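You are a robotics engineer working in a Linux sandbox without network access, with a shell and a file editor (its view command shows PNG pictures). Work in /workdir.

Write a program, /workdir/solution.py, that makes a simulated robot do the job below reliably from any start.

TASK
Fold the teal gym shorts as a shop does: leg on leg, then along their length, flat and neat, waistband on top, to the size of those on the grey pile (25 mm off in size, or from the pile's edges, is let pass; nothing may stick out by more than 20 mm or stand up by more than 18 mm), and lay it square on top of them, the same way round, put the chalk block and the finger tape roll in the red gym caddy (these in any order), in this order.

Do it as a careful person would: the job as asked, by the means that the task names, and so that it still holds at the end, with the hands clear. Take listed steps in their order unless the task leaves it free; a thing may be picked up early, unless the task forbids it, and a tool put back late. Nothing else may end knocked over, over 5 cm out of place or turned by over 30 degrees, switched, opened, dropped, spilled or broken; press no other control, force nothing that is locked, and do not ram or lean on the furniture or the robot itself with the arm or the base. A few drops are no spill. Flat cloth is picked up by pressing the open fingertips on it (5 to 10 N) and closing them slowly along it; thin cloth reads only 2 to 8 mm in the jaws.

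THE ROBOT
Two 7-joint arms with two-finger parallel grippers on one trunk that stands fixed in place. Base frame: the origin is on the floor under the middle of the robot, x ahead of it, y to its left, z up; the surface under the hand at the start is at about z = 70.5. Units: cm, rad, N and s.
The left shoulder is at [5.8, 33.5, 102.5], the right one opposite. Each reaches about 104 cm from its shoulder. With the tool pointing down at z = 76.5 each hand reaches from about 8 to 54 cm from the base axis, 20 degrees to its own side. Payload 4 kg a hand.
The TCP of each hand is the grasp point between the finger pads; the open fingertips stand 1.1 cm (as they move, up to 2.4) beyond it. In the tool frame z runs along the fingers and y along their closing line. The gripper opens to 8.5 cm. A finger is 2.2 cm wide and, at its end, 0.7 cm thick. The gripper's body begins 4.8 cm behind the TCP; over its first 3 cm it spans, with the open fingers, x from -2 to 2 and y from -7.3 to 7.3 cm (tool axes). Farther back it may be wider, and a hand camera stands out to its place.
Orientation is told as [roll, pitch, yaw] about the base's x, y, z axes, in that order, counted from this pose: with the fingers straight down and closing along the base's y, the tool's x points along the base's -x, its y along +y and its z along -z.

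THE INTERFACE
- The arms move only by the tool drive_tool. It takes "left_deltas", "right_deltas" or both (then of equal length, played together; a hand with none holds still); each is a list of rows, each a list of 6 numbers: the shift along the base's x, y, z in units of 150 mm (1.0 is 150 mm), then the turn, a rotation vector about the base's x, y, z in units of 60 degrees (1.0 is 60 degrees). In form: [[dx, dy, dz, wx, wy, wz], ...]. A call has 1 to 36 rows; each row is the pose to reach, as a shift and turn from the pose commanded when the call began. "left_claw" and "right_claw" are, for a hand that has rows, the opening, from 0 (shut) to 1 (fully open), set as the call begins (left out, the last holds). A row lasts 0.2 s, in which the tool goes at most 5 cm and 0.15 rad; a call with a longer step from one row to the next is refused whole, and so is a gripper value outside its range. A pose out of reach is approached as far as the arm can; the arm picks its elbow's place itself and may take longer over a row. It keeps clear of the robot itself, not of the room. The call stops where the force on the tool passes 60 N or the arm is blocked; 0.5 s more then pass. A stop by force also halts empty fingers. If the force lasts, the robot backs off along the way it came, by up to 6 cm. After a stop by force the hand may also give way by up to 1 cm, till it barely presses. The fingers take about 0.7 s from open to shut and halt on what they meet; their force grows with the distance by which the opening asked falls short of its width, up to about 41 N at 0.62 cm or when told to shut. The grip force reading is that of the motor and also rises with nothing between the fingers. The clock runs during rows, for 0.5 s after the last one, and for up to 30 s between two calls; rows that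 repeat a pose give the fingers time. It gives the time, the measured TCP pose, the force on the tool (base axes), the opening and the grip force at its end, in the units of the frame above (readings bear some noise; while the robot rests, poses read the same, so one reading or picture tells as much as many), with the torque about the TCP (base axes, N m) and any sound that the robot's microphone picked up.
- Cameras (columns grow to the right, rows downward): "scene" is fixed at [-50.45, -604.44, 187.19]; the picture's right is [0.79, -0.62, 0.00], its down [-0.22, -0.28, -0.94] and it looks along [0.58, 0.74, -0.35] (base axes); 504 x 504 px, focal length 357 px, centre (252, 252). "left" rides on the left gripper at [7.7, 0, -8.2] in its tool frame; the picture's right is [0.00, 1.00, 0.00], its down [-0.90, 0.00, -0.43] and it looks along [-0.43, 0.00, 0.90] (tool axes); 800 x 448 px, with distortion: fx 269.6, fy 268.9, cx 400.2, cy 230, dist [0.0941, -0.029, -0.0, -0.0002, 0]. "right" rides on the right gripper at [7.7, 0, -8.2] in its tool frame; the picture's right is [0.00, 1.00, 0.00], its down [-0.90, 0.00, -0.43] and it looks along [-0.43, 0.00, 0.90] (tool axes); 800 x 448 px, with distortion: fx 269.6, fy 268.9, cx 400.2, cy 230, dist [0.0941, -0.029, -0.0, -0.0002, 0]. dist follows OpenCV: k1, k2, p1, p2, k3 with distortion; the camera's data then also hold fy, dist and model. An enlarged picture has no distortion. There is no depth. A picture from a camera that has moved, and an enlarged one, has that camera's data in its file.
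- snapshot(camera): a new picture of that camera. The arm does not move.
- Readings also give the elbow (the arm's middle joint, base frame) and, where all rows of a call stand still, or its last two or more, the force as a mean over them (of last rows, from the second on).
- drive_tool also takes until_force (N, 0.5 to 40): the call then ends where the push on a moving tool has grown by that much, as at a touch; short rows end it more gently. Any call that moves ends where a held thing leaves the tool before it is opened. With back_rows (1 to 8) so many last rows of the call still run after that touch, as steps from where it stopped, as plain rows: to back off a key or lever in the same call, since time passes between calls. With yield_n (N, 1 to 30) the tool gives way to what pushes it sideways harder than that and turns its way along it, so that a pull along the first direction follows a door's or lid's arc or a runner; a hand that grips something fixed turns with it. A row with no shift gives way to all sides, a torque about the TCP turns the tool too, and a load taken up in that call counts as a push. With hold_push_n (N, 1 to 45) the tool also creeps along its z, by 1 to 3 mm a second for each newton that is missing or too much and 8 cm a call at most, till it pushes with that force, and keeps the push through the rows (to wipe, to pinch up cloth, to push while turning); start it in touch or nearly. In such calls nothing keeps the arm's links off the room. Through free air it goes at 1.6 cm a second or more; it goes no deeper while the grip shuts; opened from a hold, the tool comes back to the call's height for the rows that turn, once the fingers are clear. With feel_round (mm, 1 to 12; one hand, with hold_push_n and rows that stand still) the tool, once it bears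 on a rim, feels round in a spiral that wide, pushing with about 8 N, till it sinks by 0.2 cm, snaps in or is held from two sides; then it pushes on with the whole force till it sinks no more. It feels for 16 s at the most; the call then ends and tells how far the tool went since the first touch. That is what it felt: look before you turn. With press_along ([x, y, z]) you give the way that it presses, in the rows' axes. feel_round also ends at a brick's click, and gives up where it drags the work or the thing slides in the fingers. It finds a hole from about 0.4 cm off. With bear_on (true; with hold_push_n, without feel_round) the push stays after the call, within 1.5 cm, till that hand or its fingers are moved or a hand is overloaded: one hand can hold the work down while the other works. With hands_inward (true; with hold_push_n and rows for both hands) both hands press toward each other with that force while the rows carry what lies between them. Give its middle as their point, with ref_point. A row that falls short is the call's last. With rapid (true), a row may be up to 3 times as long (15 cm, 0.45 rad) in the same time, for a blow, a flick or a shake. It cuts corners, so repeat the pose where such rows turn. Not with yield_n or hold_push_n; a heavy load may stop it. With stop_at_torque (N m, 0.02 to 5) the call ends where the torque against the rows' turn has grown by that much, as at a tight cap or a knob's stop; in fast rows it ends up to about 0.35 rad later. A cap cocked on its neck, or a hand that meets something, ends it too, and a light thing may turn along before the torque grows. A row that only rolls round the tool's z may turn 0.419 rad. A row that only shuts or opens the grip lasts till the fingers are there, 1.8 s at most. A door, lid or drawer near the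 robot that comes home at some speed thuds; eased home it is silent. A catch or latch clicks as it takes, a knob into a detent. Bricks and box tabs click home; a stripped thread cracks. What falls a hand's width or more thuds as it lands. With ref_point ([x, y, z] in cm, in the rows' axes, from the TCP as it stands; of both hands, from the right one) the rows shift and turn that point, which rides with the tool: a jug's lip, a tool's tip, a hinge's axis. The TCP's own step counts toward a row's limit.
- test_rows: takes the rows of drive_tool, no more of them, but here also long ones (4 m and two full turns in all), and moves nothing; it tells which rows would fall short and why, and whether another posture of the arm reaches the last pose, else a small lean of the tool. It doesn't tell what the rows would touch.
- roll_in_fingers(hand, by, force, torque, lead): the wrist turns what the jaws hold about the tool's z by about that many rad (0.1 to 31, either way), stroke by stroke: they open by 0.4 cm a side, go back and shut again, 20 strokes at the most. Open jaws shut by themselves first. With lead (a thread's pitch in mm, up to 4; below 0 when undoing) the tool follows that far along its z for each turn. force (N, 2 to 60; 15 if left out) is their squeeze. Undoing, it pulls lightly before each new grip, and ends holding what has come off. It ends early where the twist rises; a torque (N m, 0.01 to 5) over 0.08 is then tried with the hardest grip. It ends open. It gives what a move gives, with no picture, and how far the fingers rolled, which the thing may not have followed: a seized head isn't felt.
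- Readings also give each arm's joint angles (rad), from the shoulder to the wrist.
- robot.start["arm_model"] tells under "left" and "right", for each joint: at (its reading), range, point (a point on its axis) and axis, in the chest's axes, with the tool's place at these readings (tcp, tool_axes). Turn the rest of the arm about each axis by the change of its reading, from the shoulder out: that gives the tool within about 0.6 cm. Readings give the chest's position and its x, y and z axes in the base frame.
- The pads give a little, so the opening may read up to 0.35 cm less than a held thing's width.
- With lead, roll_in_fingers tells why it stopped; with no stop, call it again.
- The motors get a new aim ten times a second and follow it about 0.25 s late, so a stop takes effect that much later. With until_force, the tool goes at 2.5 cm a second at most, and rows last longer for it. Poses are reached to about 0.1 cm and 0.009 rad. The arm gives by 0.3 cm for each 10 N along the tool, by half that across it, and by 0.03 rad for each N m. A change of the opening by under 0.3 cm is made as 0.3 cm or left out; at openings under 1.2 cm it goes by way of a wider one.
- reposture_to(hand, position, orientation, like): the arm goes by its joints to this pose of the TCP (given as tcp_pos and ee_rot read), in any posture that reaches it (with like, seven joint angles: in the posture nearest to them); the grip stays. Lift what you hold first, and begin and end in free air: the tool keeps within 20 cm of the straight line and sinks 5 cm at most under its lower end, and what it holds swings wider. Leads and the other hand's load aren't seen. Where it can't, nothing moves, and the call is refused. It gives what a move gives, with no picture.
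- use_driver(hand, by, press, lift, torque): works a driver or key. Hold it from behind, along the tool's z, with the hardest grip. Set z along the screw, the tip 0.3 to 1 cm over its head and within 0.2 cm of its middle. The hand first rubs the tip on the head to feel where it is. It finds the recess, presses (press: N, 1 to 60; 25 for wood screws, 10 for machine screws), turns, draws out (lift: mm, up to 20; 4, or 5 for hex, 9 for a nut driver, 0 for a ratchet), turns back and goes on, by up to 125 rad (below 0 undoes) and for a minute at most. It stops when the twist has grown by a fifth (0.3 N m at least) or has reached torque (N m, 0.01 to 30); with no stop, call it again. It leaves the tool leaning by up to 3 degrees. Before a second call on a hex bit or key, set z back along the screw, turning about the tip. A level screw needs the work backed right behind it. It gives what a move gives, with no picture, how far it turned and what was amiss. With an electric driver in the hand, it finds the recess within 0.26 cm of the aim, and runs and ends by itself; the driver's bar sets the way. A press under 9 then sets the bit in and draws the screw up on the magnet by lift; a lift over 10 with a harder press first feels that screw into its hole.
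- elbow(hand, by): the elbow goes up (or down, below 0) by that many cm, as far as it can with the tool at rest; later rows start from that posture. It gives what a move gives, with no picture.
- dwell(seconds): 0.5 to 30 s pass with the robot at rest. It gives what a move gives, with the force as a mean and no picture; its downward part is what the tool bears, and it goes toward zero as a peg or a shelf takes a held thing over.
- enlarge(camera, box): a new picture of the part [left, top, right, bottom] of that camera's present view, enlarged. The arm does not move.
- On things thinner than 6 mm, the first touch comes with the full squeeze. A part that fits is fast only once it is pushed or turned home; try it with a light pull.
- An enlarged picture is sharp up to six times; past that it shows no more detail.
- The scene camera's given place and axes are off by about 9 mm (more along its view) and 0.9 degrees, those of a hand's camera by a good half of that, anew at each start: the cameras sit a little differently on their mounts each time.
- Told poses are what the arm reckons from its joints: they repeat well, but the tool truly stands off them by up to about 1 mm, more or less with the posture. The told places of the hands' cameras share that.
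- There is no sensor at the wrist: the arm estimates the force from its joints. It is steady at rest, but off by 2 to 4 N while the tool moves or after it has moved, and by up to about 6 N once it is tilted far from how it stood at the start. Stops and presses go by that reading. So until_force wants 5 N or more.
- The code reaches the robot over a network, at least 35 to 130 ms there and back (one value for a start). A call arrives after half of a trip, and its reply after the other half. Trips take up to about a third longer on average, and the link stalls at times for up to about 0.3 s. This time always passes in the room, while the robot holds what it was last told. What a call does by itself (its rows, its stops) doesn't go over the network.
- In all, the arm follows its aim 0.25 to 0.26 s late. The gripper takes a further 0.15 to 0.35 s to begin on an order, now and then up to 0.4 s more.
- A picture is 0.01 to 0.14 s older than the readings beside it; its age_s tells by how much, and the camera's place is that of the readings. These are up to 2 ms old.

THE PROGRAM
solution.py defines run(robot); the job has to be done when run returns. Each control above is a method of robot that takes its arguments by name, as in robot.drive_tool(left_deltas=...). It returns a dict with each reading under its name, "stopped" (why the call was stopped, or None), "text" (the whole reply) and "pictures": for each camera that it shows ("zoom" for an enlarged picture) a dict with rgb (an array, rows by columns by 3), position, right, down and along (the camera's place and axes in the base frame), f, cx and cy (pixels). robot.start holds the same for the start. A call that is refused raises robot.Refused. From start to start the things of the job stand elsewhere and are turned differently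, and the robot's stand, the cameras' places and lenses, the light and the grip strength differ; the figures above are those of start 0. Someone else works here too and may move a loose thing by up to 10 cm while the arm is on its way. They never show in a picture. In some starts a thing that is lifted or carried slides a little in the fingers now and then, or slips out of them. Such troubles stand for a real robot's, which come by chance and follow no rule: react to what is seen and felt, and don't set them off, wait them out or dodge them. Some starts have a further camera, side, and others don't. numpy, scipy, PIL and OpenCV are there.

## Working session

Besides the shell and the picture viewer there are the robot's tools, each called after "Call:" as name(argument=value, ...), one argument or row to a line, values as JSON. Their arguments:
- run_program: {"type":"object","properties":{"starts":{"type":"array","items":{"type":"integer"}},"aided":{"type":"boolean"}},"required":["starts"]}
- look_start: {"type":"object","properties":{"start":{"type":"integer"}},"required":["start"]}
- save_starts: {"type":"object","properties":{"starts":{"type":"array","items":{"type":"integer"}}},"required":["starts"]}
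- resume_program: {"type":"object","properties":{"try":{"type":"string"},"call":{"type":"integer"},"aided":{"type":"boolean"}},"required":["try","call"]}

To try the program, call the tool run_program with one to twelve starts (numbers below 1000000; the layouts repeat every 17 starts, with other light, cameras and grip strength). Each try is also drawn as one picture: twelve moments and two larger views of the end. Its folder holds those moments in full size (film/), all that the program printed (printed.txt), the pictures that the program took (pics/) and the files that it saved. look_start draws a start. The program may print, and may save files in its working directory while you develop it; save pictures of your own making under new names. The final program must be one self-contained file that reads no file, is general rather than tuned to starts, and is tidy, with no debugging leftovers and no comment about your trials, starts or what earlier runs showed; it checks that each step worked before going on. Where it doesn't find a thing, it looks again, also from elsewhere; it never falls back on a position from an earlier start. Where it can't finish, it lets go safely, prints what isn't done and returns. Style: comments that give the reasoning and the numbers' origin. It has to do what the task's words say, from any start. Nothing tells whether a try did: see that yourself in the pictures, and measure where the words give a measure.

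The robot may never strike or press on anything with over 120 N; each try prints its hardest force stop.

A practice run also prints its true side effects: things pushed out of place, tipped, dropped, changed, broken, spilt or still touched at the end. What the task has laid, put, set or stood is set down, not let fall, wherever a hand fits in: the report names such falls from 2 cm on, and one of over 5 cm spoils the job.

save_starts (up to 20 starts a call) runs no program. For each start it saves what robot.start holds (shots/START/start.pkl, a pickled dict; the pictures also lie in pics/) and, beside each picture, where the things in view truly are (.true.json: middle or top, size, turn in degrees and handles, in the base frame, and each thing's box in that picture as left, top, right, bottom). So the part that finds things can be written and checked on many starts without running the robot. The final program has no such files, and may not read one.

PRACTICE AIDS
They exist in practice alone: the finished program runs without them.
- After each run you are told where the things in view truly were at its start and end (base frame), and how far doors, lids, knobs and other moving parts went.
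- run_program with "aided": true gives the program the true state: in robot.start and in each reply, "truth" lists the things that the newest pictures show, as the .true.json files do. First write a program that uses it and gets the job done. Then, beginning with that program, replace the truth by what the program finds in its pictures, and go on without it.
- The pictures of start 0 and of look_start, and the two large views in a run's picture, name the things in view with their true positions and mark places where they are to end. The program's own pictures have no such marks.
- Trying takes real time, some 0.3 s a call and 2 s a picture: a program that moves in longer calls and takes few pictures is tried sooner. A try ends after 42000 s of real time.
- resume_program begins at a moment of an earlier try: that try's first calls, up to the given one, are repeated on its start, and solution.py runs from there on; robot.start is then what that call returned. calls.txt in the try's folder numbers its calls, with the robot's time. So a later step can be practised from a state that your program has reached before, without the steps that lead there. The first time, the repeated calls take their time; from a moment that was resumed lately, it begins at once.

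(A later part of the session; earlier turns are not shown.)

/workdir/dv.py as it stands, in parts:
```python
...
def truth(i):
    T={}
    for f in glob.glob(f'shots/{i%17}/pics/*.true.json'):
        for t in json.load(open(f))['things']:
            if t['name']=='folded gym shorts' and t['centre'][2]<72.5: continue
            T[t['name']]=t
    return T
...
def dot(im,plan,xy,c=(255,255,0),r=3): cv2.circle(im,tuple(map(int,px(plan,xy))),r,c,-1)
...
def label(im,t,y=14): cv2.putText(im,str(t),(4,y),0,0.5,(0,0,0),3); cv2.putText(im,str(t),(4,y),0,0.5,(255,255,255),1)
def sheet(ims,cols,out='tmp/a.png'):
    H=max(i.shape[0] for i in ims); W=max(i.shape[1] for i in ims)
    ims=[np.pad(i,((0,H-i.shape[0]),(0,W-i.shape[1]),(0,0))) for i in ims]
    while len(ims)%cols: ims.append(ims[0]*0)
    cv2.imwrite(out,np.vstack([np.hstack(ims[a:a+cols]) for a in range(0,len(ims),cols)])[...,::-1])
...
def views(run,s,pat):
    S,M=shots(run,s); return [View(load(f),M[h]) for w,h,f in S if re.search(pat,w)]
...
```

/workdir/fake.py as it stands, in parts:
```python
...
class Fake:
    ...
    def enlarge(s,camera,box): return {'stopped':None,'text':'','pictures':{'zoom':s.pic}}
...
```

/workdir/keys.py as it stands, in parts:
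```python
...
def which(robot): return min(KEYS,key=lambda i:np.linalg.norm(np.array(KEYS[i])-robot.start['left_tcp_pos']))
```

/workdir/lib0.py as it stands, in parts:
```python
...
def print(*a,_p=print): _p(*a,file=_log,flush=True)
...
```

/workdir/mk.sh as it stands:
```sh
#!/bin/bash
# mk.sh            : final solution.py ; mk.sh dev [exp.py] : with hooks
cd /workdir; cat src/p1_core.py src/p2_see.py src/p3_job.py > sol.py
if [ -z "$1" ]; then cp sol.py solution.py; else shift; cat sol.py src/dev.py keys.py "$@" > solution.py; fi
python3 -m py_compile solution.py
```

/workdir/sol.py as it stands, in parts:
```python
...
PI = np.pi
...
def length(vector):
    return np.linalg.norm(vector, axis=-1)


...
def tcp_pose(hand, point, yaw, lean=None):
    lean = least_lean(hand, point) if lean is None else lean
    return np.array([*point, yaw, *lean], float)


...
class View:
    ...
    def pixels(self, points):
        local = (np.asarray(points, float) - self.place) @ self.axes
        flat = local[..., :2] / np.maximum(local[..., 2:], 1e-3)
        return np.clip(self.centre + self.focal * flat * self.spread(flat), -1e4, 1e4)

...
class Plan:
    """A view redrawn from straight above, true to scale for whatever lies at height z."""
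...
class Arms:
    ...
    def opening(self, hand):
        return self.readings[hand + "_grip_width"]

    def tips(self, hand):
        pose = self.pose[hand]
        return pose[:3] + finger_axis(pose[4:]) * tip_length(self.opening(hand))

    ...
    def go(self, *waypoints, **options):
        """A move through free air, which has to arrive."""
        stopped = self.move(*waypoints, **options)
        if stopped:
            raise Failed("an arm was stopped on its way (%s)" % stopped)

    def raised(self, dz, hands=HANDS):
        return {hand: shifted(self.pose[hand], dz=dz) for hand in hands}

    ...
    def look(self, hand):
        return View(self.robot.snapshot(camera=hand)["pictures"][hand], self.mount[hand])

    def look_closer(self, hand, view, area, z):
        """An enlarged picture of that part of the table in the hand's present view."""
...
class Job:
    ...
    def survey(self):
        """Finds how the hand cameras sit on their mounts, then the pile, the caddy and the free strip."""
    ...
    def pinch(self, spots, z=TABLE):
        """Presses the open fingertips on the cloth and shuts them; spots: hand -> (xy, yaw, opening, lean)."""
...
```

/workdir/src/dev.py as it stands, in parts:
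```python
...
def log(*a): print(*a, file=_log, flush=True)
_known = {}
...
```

View /workdir/tmp/a.png

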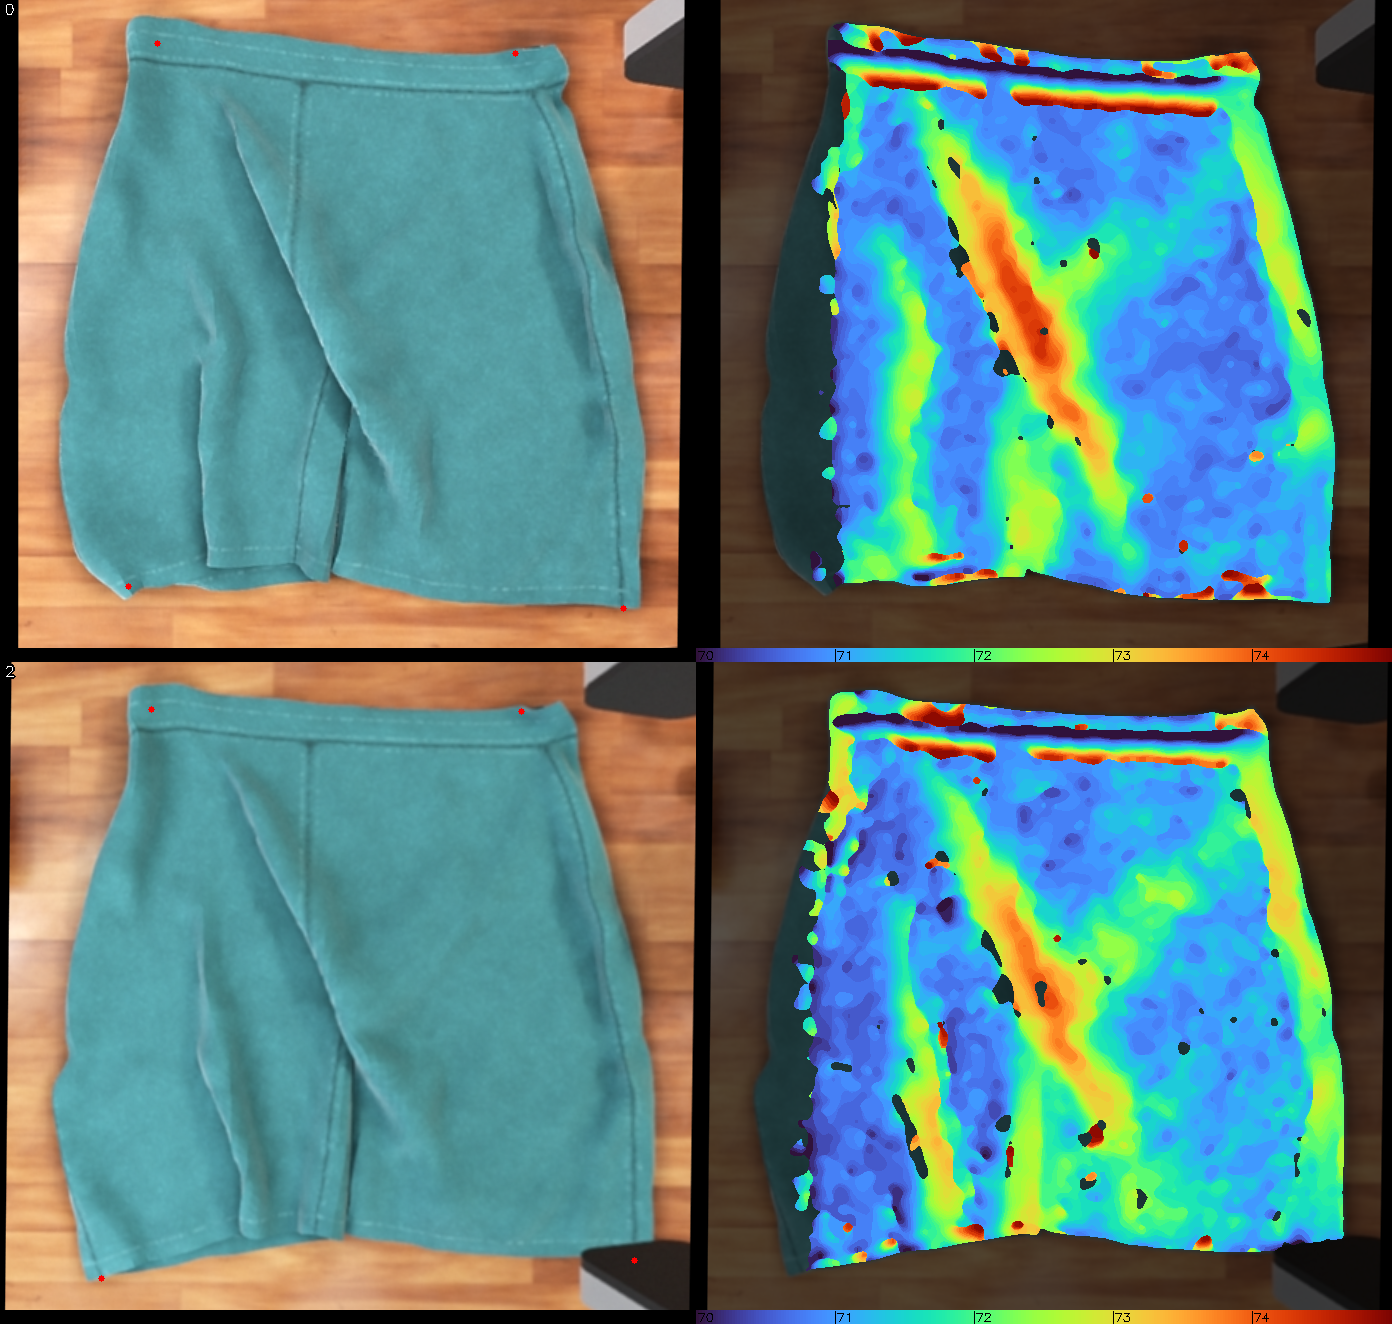

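```bash
cd /workdir; cat > t2.py <<'E'
from dv import *
import ast
ims=[]
for s in (0,2,9):
    V=views('011',s,'lift_by_corner')
    T=truth(s)['teal gym shorts']; A=np.array(T['own_corners'][3]); print(s,T['own_corners'],[v.place for v in V])
    area=(A[0]-3,A[0]+7,A[1]-6,A[1]+5)
    for v,z in ((V[0],A[2]),(V[-1],A[2])):
        P=Plan(v,z,area,35); im=P.rgb.copy(); dot(im,P,A,(255,0,0)); label(im,'%d %s'%(s,v.place)); ims.append(im)
    V2=views('011',s,'snaps survey')
    for v in V2[1::2][:2]:
        P=Plan(v,A[2],area,35); im=P.rgb.copy(); dot(im,P,A,(255,0,0)); label(im,'%d %s'%(s,v.place)); ims.append(im)
sheet(ims,4)
E
python3 t2.py
```

```text
0 [[60.4, -18.4, 70.6], [59.9, -6.6, 70.6], [48.8, -5.4, 71.0], [46.5, -20.2, 70.7]] [array([ 36.49, -12.07, 126.46]), array([ 43.32, -18.98, 102.41]), array([ 43.97, -20.61, 102.48])]
2 [[55.4, -13.4, 70.6], [54.9, -1.6, 70.6], [43.8, -0.4, 71.0], [41.5, -15.2, 70.7]] [array([ 36.54, -12.4 , 127.06]), array([ 38.49, -14.72, 103.13]), array([ 39.26, -16.2 , 103.06])]
9 [[55.4, -8.4, 70.6], [54.9, 3.4, 70.6], [43.8, 4.6, 71.0], [41.5, -10.2, 70.7]] [array([ 36.23, -11.59, 128.69]), array([ 38.1 ,  -9.02, 104.65]), array([ 38.76, -10.31, 104.71])]
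```

View /workdir/tmp/a.png

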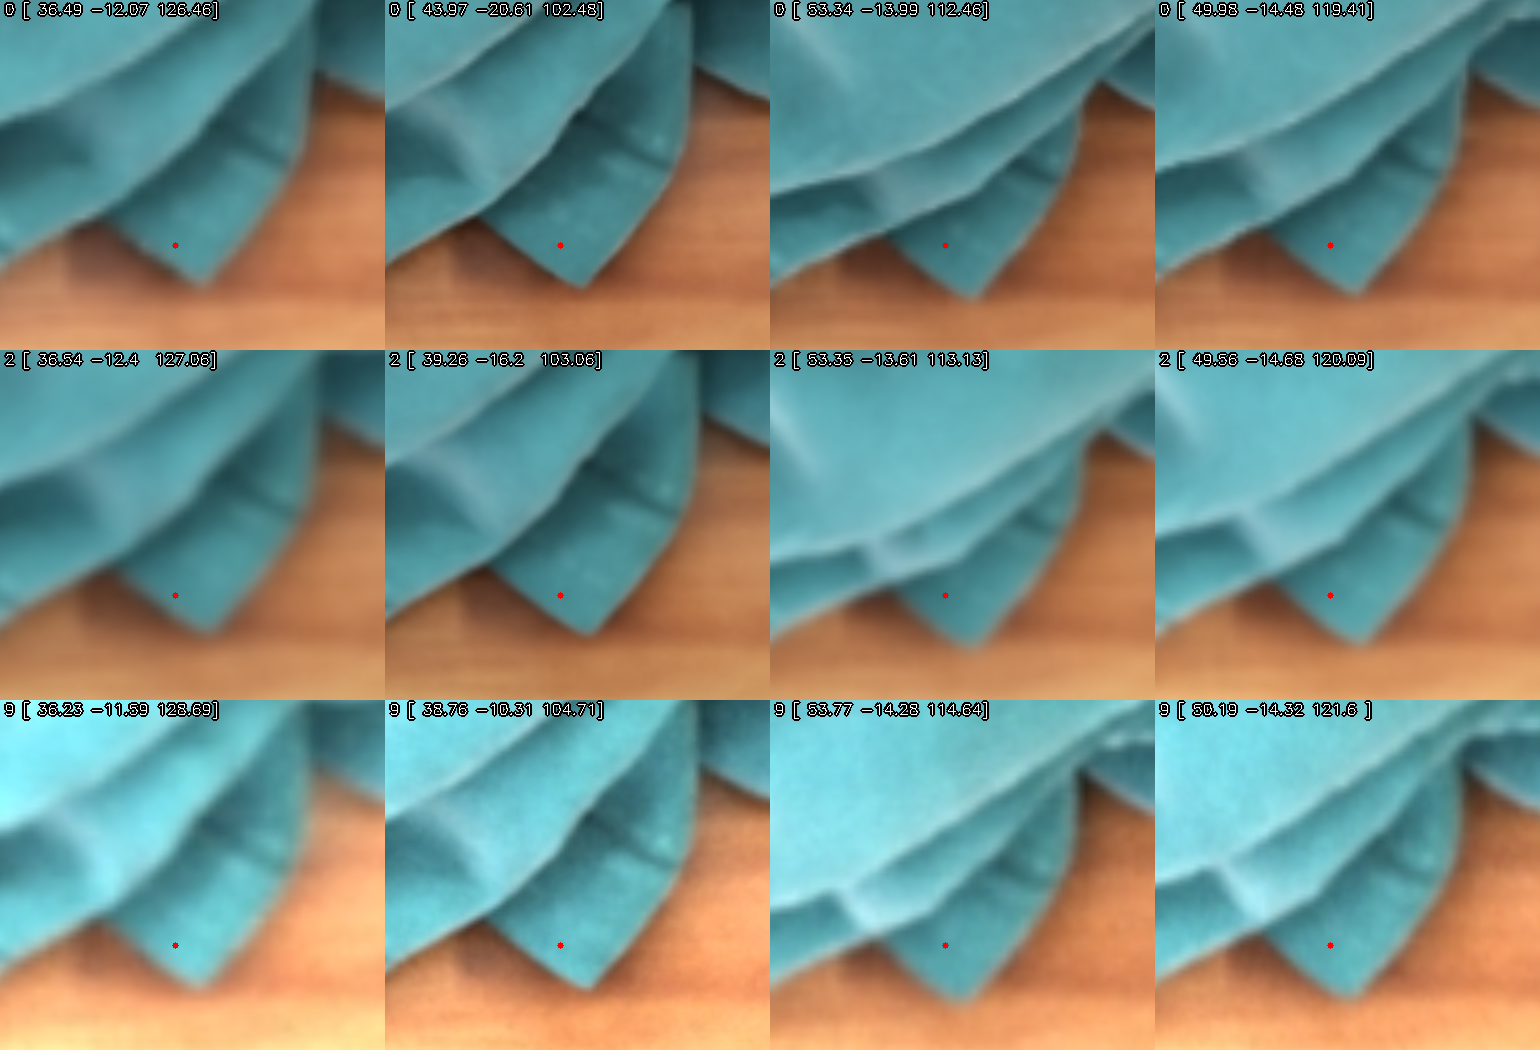

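```bash
cd /workdir; cat e7.py | sed -n 1,75p; ls runs/009_start0/pics | grep png | head -30; grep -n "" runs/009_start0/log.txt | cut -c1-220 | sed -n 1,30p
```

```text
def run(robot):
    t0=time.time()
    b=Bot(robot); I=which(robot)
    D,WF,WW={0:(2,4.5,6),1:(2,7,4.5),2:(6,4.5,4.5),3:(6,7,6),4:(10,4.5,6),5:(10,7,4.5),6:(13,5.5,6),7:(-2,5.5,4.5),9:(6,5.5,8.5),11:(-2,3.5,6)}[I]
    print('start',I,D,WF,WW)
    A=np.array(b.truth()['own_corners'][3][:2])
    b.go(left=pose([36,15,125],PI,(0.55,0)),right=pose([A[0]-6,A[1],95],0))
    b.snap('right'); pic=b.snap('left'); zoom(b,'left',pic,y=(-30,70)); zoom(b,'left',pic,x=(A[0]-10,A[0]+30),y=(A[1]-20,A[1]+25))
    pile=b.truth('folded gym shorts')
    tray=b.truth('linen tray')['centre']; x0=A[0]-18; yc=min(tray[1]-17.5,b.truth('red gym caddy')['top'][1]-8.5)-30
    print('x0,yc',x0,yc)
    pinch2(b,{'right':(A+[0.3,0],0,4.5,(0,0))},above=4)
    YW,LN,Z={0:(-PI/2,(0,0),121),1:(-PI/2,(0,.45),131),2:(-2.0,(0,0),121),3:(-PI/2,(.3,.35),131)}[[0,1,2,3,4,5,6,7,9,11].index(I)%4]
    print('hang variant',YW,LN,Z)
    H=np.array([44,yc+2,Z])
    b.go(right=[b.by('right',dz=14),pose([A[0]+3,A[1],108],-0.5),pose(H,YW,LN)],left=[pose([40,25,115],2.3,(0.3,-0.4)),pose([42,yc+35,110],PI/2,(0,-0.9)),pose([62,yc+28,Z-26],PI/2-0.4,(-0.3,-1.0))],hold=3)
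    b.snap('right'); b.snap('left'); b.tell('hang')
    B=np.array(b.truth()['own_corners'][2]); r=B[:2]-H[:2]; an=np.clip(np.arctan2(r[1],r[0])%(2*PI),1.0,2.1); r=unit(an)
    g=B+[*(-r*2.2),0.8]
    b.go(step=3,left=tpose('left',g+[*(r*9),3],an,-r*1.1)); b.snap('left'); b.snap('right'); b.tell('near B')
    B=np.array(b.truth()['own_corners'][2]); g=B+[*(-r*2.6),0.3]
    b.go(step=3,left=tpose('left',g,an,-r*1.1)); b.snap('left'); b.tell('at B')
    b.grip(left=0); b.tell('B shut')
    if b.width('left')<0.05: return
    xs=x0+14; TW=0.8 if I in (1,3,4,6,9) else 0
    def P(x,z,s,tw=0): return dict(left=tpose('left',[x,yc+s/2,z],PI/2+tw,auto_lean('left',[x,yc+s/2,z+2.4])*[1,0.5]+[0,-0.25]),right=tpose('right',[x,yc-s/2,z],-PI/2-tw if x<xs+1 else -PI/2-tw,auto_lean('right',[x,yc-s/2,z+2.4])+[0,0.15]))
    b.go(**path(P(xs,120,31)))
    span=taut(b,7); b.snap('left')
    xw=min(x0+50,77)
    b.go(step=3.5,**path(P(xw-48,118,span),P(xw-3,75,span,-TW),P(xw,72,span,-TW)))
    b.tell('down'); b.grip(left=0.5,right=0.5)
    park=pose([36,yc-42,105],-0.8)
    b.go(left=[b.by('left',dz=7,dx=2),pose([36,yc+5,124],PI,(0.6,0))],right=[b.by('right',dz=7,dx=2),park],claw={'left':1})
    pic=b.snap('left'); m=cloth_map(zoom(b,'left',pic)); b.tell('open'); print('real',time.time()-t0)
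    # centre pinch
    O=outline(m); cs=np.array(b.truth()['own_corners'])[:,:2]
    mid=(cs[2]+cs[3])/2; v=cs[2]-cs[3]; v/=np.linalg.norm(v); u=np.array([v[1],-v[0]])
    ts=np.arange(-6,6,0.1); W=mid+u*ts[inside(m,mid+ts[:,None]*u)].max()
    a=(O-W)@u; c=(O-W)@v; near=(abs(c)<7)&(a<-20); K=O[near][np.argmax(a[near])]; hem=a[abs(c)<14].min()
    ak=max((K-W)@u,-30); G=None
    for s in np.arange(ak-D,ak+3,0.5):
        ts=np.arange(-9,9,0.1); out=ts[~inside(m,W+u*s+ts[:,None]*v)]
        if len(out)<50: G=W+u*s+v*(out.mean() if len(out) else (K-W)@v); gap=len(out)/10; break
    print('W',W,'K',K,'hem',hem,'G',G,'gap',gap)
    Wp=W-u*3; ang=np.arctan2(u[1],u[0]); span=np.linalg.norm(Wp-G)
    lr=auto_lean('right',[*Wp,73],r=u)
    b.go(left=pose([G[0]-5,G[1]+10,95],PI),right=pose([Wp[0]-8,Wp[1]-12,95],-0.1,(0.3,0)))
    pinch2(b,{'left':(G,PI+ang,min(8.5,gap+WW),(0,0)),'right':(Wp,min(ang,0.15),WW,lr)},above=6)
    xw=max(x0+47,70); ye=yc+12
    P=lambda y,z:dict(left=tpose('left',[xw-span,y,z],PI),right=tpose('right',[xw,y,z],0))
    b.go(step=3.5,**path({h:b.by(h,dz=10) for h in HANDS},P(ye-20,101),P(ye-30,100)))
    span=taut(b,6,0.5); b.snap('left'); b.snap('right'); b.tell('half hang')
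    b.go(step=3,**path(P(ye-30,96),P(ye-3,73.5),P(ye,71.8))); b.snap('left'); b.tell('half down')
    b.grip(left=0.4,right=0.4)
    b.go(left=[b.by('left',dz=6,dy=2),pose([36,yc+5,124],PI,(0.6,0))],right=[b.by('right',dz=6,dy=2),park])
    b.grip(left=1)
    pic=b.snap('left'); m=cloth_map(zoom(b,'left',pic)); b.tell('half'); print('real',time.time()-t0)
    # fold line pinch
    O=outline(m); xf=np.percentile(O[:,0],94)-26.3
    ys=np.arange(-60,30,0.1); ys=ys[inside(m,np.c_[ys*0+xf,ys])]; print('fold',xf,ys.min(),ys.max())
    yl,yr=ys.max()-2.5,ys.min()+3
    b.go(left=pose([xf,yl+6,92],1.5*PI),right=pose([xf,yr-6,92],-PI/2))
    pinch2(b,{'left':((xf,yl),1.5*PI,WF,(0,-0.2)),'right':((xf,yr),-0.5*PI,WF,(0,0.25))},above=5)
    pa=np.radians(pile['yaw']+90); u=unit(pa); v=unit(pa+PI/2); C=np.array(pile['centre'][:2]); zt=74.1
    def P(s,z):
        l=C+u*(s-13.5)+v*(15-3); r=l-v*(yl-yr+0.3)
        return dict(left=tpose('left',[*l,z],1.5*PI+pa,-v*0.45 if s<10 else u*0.25),right=tpose('right',[*r,z],-0.5*PI+pa,auto_lean('right',[*r,z+2.4]) if s>10 else v*0.4))
    b.go(step=3.5,**path({h:b.by(h,dz=15) for h in HANDS},{h:b.by(h,dz=31) for h in HANDS},P(27,zt+28)),hold=2); b.snap('left'); b.tell('fold hang')
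    b.go(step=2.5,**path(P(27,zt+23),P(WF/2+2,zt+3),P(WF/2,zt+1.6))); b.tell('fold down')
    b.grip(left=0.4,right=0.4)
    def inspect(tag):
        b.go(left=[b.by('left',dz=7),pose([C[0]-10,C[1],106],PI,(0.5,0))],right=[b.by('right',dz=7),pose([C[0]-3,C[1]-28,85],-1.5*PI+2*PI*0 if 0 else -PI/2,(0,0.9))],claw={'left':1,'right':1})
        pic=b.snap('left'); zoom(b,'left',pic,x=(C[0]-20,C[0]+20),y=(C[1]-25,C[1]+25)); b.snap('right'); b.tell(tag); print('real',time.time()-t0)
    inspect('done')
    n=C-u*12
000_left.png
000_right.png
000_scene.png
003_right.png
004_left.png
005_zoom.png
006_zoom.png
013_right.png
014_left.png
016_left.png
017_right.png
019_left.png
024_left.png
030_left.png
031_zoom.png
040_left.png
041_right.png
044_left.png
049_left.png
050_zoom.png
059_left.png
064_left.png
065_zoom.png
066_right.png
083_left.png
084_zoom.png
085_right.png
1:start 0 2 4.5 6
2:x0,yc 28.5 -22.0
3:pressed t=10 l:[ 36.  15. 125.] w8.51 F[-0.  0. -0.] r:[ 46.8 -20.1  73.1] w4.55 F[ 2. -0.  6.] [[60.4,-18.4,70.6],[59.8,-6.5,70.6],[48.6,-5.4,70.9],[46.5,-20.2,70.6]] [53.4, -9.6, 70.6] 0.18 82.4
4:shut t=16 l:[ 36.  15. 125.] w8.51 F[-0.  0. -0.] r:[ 46.9 -20.   73.4] w0.73 F[2. 1. 8.] [[60.4,-18.4,70.6],[58.6,-6.0,70.6],[47.0,-6.8,70.9],[46.6,-19.8,70.6]] [52.5, -10.2, 70.6] 0.17 82.4
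5:hang variant -1.5707963267948966 (0, 0) 121
6:hang t=23 l:[62.  6. 95.] w8.51 F[-1. -1. -1.] r:[ 43.8 -20.2 120.6] w0.23 F[-1.  0. -1.] [[35.0,-20.0,74.2],[58.4,-5.7,70.7],[48.3,-11.2,85.0],[44.4,-18.0,116.7]] [44.6, -12.6, 97.7] 0.2 119.3
7:near B t=24 l:[52.2 -3.2 89.9] w8.51 F[-1. -1.  1.] r:[ 43.8 -20.2 120.6] w0.23 F[-1.  0. -2.] [[34.9,-18.7,74.4],[58.4,-5.7,70.7],[49.6,-12.5,84.8],[44.4,-18.0,116.7]] [45.8, -13.0, 97.6] 0.2 119.3
8:at B t=26 l:[ 49.4 -12.9  86.1] w8.51 F[-1. -1. -1.] r:[ 43.8 -20.2 120.7] w0.23 F[-1.  0. -1.] [[35.0,-19.0,74.3],[58.4,-5.7,70.7],[49.9,-12.9,84.7],[44.5,-18.0,116.7]] [46.0, -13.3, 97.5] 0.2 119.3
9:B shut t=29 l:[ 49.4 -12.9  86.2] w0.33 F[-2. -2. -1.] r:[ 43.8 -20.2 120.7] w0.23 F[-0.  0. -1.] [[34.8,-18.8,74.4],[58.4,-5.7,70.7],[48.9,-13.9,84.3],[44.4,-18.0,116.7]] [47.5, -15.1, 97.1] 0.2 119.3
10:STOPPED stopped in row 4 (right hand): the force on the tool changed by as much as was asked; the commanded pose now lies on the row's line, as far along as the tool got
11:taut 34.1 True t=34 l:[ 42.1  -4.8 122. ] w0.26 F[-1. -4. -2.] r:[ 42.2 -38.9 122.1] w0.26 F[-0.  6. -0.] [[41.7,-43.8,74.3],[48.3,-5.8,73.2],[42.4,-4.4,120.0],[41.6,-36.3,120.6]] [42.0, -17.2, 120.8] 0.12 121.5
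12:down t=39 l:[76.2 -5.1 74.2] w0.33 F[-2. -2. -1.] r:[ 76.9 -38.5  74.4] w0.23 F[-1.  4.  2.] [[32.7,-47.4,70.8],[32.6,-1.5,70.6],[76.9,-4.6,72.3],[76.6,-35.7,72.6]] [77.2, -17.3, 73.2] 0.85 74.6
13:open t=45 l:[ 36.1 -16.8 124.2] w8.51 F[-1.  0. -1.] r:[ 36.  -64.1 104.9] w4.22 F[-1.  0. -1.] [[32.7,-47.4,70.8],[32.6,-1.5,70.6],[78.4,-4.8,71.0],[77.9,-35.8,72.9]] [78.2, -17.4, 71.1] 0.86 74.6
14:real 1354.8147711753845
15:W [ 78.25 -20.3 ] K [ 50.6 -23.6] hem -45.681168287690255 G [ 48.6  -23.67] gap 0.8
16:pressed t=54 l:[ 48.7 -23.6  72.4] w6.86 F[0. 2. 7.] r:[ 75.2 -20.3  72.7] w6.07 F[-1. -0.  6.] [[32.7,-47.4,70.8],[32.6,-1.5,70.6],[78.4,-4.8,71.0],[77.9,-35.8,72.9]] [78.3, -17.4, 71.1] 0.86 74.3
17:shut t=59 l:[ 48.7 -23.8  73.1] w0.49 F[ 0. -2.  8.] r:[ 75.3 -20.3  73.3] w0.79 F[ 1. -0.  8.] [[33.7,-46.2,71.5],[32.7,-1.5,70.7],[78.9,-7.4,71.0],[78.2,-33.3,72.9]] [78.7, -19.6, 71.3] 0.8 75.4
18:short left [ 48.68 -23.56  80.03   3.13  -0.     0.  ] [ 47.83 -38.63 101.8    3.14   0.36  -0.62] [1.107, 1.304, 0.935, 0.513, -0.892, 1.52, -0.682]
19:short right [ 75.04 -20.26  82.51  -0.02   0.06   0.  ] [ 74.89 -39.94 102.32   0.     0.26  -0.02] [0.033, 1.173, -0.559, 0.682, 0.545, 1.321, 2.737]
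20:STOPPED stopped in row 5 (right hand): the force on the tool changed by as much as was asked; the commanded pose now lies on the row's line, as far along as the tool got
21:taut 29.2 True t=64 l:[ 47.5 -23.6  79.8] w0.43 F[ 2. -0. -1.] r:[ 76.4 -20.2  82.7] w0.73 F[-1.  0. -1.] [[34.0,-42.9,71.6],[34.9,-1.4,72.1],[80.4,-12.4,71.2],[77.9,-28.5,73.1]] [79.4, -19.6, 80.3] 0.67 82.5
22:half hang t=64 l:[ 47.5 -23.6  79.8] w0.43 F[ 2. -0. -1.] r:[ 76.4 -20.2  82.7] w0.73 F[-1.  0. -1.] [[34.0,-42.9,71.6],[34.9,-1.4,72.1],[80.4,-12.4,71.2],[77.9,-28.5,73.1]] [79.5, -19.6, 80.3] 0.67 82.5
23:half down t=69 l:[ 46.8 -10.1  74.4] w0.36 F[-0. -3.  3.] r:[ 75.2 -10.1  74.2] w0.73 F[-1.  1.  1.] [[36.6,-33.7,71.5],[36.8,-25.4,70.7],[79.4,-22.0,72.7],[75.2,-23.9,73.5]] [78.6, -9.5, 72.2] 0.42 77.7
24:half t=77 l:[ 36.1 -17.  124. ] w8.48 F[-1. -1. -1.] r:[ 36.  -64.  105.1] w3.43 F[-1.  2.  1.] [[36.6,-33.8,71.6],[36.8,-25.4,70.7],[79.3,-22.1,72.7],[75.2,-24.2,73.5]] [78.7, -8.0, 72.4] 0.43 77.7
25:real 1971.8515741825104
26:fold 52.900000000000006 -32.49999999999961 -7.19999999999925
27:pressed t=85 l:[53.  -9.3 73.2] w4.52 F[0. 1. 5.] r:[ 53.  -30.   73.7] w4.55 F[-2.  2.  7.] [[36.7,-34.0,71.6],[36.9,-25.4,70.8],[79.2,-22.1,72.8],[74.9,-24.2,73.5]] [78.5, -8.2, 72.7] 0.44 76.4
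28:shut t=88 l:[53.  -9.4 73.4] w0.79 F[-1.  0.  7.] r:[ 53.  -29.9  73.7] w0.36 F[-3.  2.  8.] [[36.8,-34.0,71.7],[37.2,-25.3,70.9],[78.9,-21.9,72.9],[73.6,-24.2,73.5]] [77.2, -8.9, 73.4] 0.43 75.6
29:fold hang t=95 l:[ 62.   44.  103.9] w0.26 F[-0. -0. -2.] r:[ 62.3  22.8 103.8] w0.36 F[-2.  2. -1.] [[61.5,23.1,80.1],[54.6,24.9,75.5],[65.0,34.5,72.0],[68.6,29.8,81.8]] [73.3, 41.3, 79.1] 0.17 104.2
30:fold down t=99 l:[38.  44.2 77.5] w0.4 F[ 1. -1.  5.] r:[38.6 22.  77.8] w0.36 F[-1.  2.  3.] [[59.1,21.9,74.3],[54.8,24.4,74.2],[65.3,36.7,71.7],[59.1,28.4,76.8]] [62.1, 40.3, 79.8] 0.32 81.2
```

```bash
cd /workdir; cat > x3.py <<'E'
def dev_A(): return np.array(_known['teal gym shorts']['own_corners'][3])
def dev_main(robot):
    I=which(robot); k=VAR.index(I)
    job=Job(robot); arms=job.arms
    job.survey()
    T=dev_A()[:2]+[-1.2,-0.7]; W=np.array([.57,.82]); S=np.array([.8,-.6])
    YW,YS,YX=-0.61,-2.2,-PI/2
    w,s,yaw,op=[(1.4,.7,YS,4),(2.2,.7,YS,4),(1.4,1.5,YS,5.5),(1.4,1.2,YW,4),(.5,1.2,YW,4.5),(2.2,1.2,YW,3),
                (2.0,0.3,0,4.5),(2.0,1.5,0,5.5),(1.3,.6,YX,4.5),(2.2,1.5,YW,5.5),(1.4,0.2,YW,4),(1.4,-0.3,YS,4.5)][k]
    log('VAR',I,w,s,yaw,op)
    spot=T+w*W+s*S
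    arms.go({'right':tcp_pose('right',[*spot,92],yaw)})
    job.pinch({'right':(spot,yaw,op,None)})
    log('REL shut',dev_A()-arms.tips('right'),arms.opening('right'))
    if k%2: top=tcp_pose('right',[38,min(job.lane+2,-3),129],-0.96,(-0.26,0.37))
    else: top=tcp_pose('right',[42,min(job.lane+2,-3),121],-PI/2,(0,0))
    ready=tcp_pose('left',[50,top[1]+34,top[2]-21],PI/2,(0,-1.0))
    arms.go(arms.raised(14,['right']),{'right':tcp_pose('right',[spot[0]+2,spot[1]-3,108],(yaw+top[3])/2,(0,0))},{'right':top,'left':ready},rest=4)
    arms.look('right'); v=arms.look('left')
    t=_known['teal gym shorts']['own_corners']
    log('REL hang',dev_A()-arms.tips('right'),'d %.2f w %.2f'%(length(dev_A()-arms.tips('right')),arms.opening('right')),'B',np.array(t[2])-arms.tips('right'),t)
    arms.look_closer('left',v,(t[2][0]-8,t[2][0]+8,t[2][1]-8,t[2][1]+8),t[2][2])
    arms.go({'left':tcp_pose('left',[50,top[1]+30,top[2]-8],PI/2,(0,-1.3))},rest=1)
    v=arms.look('left'); p=v.pixels(arms.tips('right')-[0,0,3])
    if 60<p[0]<740 and 50<p[1]<398: robot.enlarge(camera='left',box=[int(p[0]-60),int(p[1]-50),int(p[0]+60),int(p[1]+50)])
    arms.look('right')
    t=_known['teal gym shorts']['own_corners']; log('REL end B',np.array(t[2])-arms.tips('right'),t)
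VAR=[0,1,2,3,4,5,6,7,8,9,10,11]
E
./mk.sh dev x3.py
```

```text
(no output)
```

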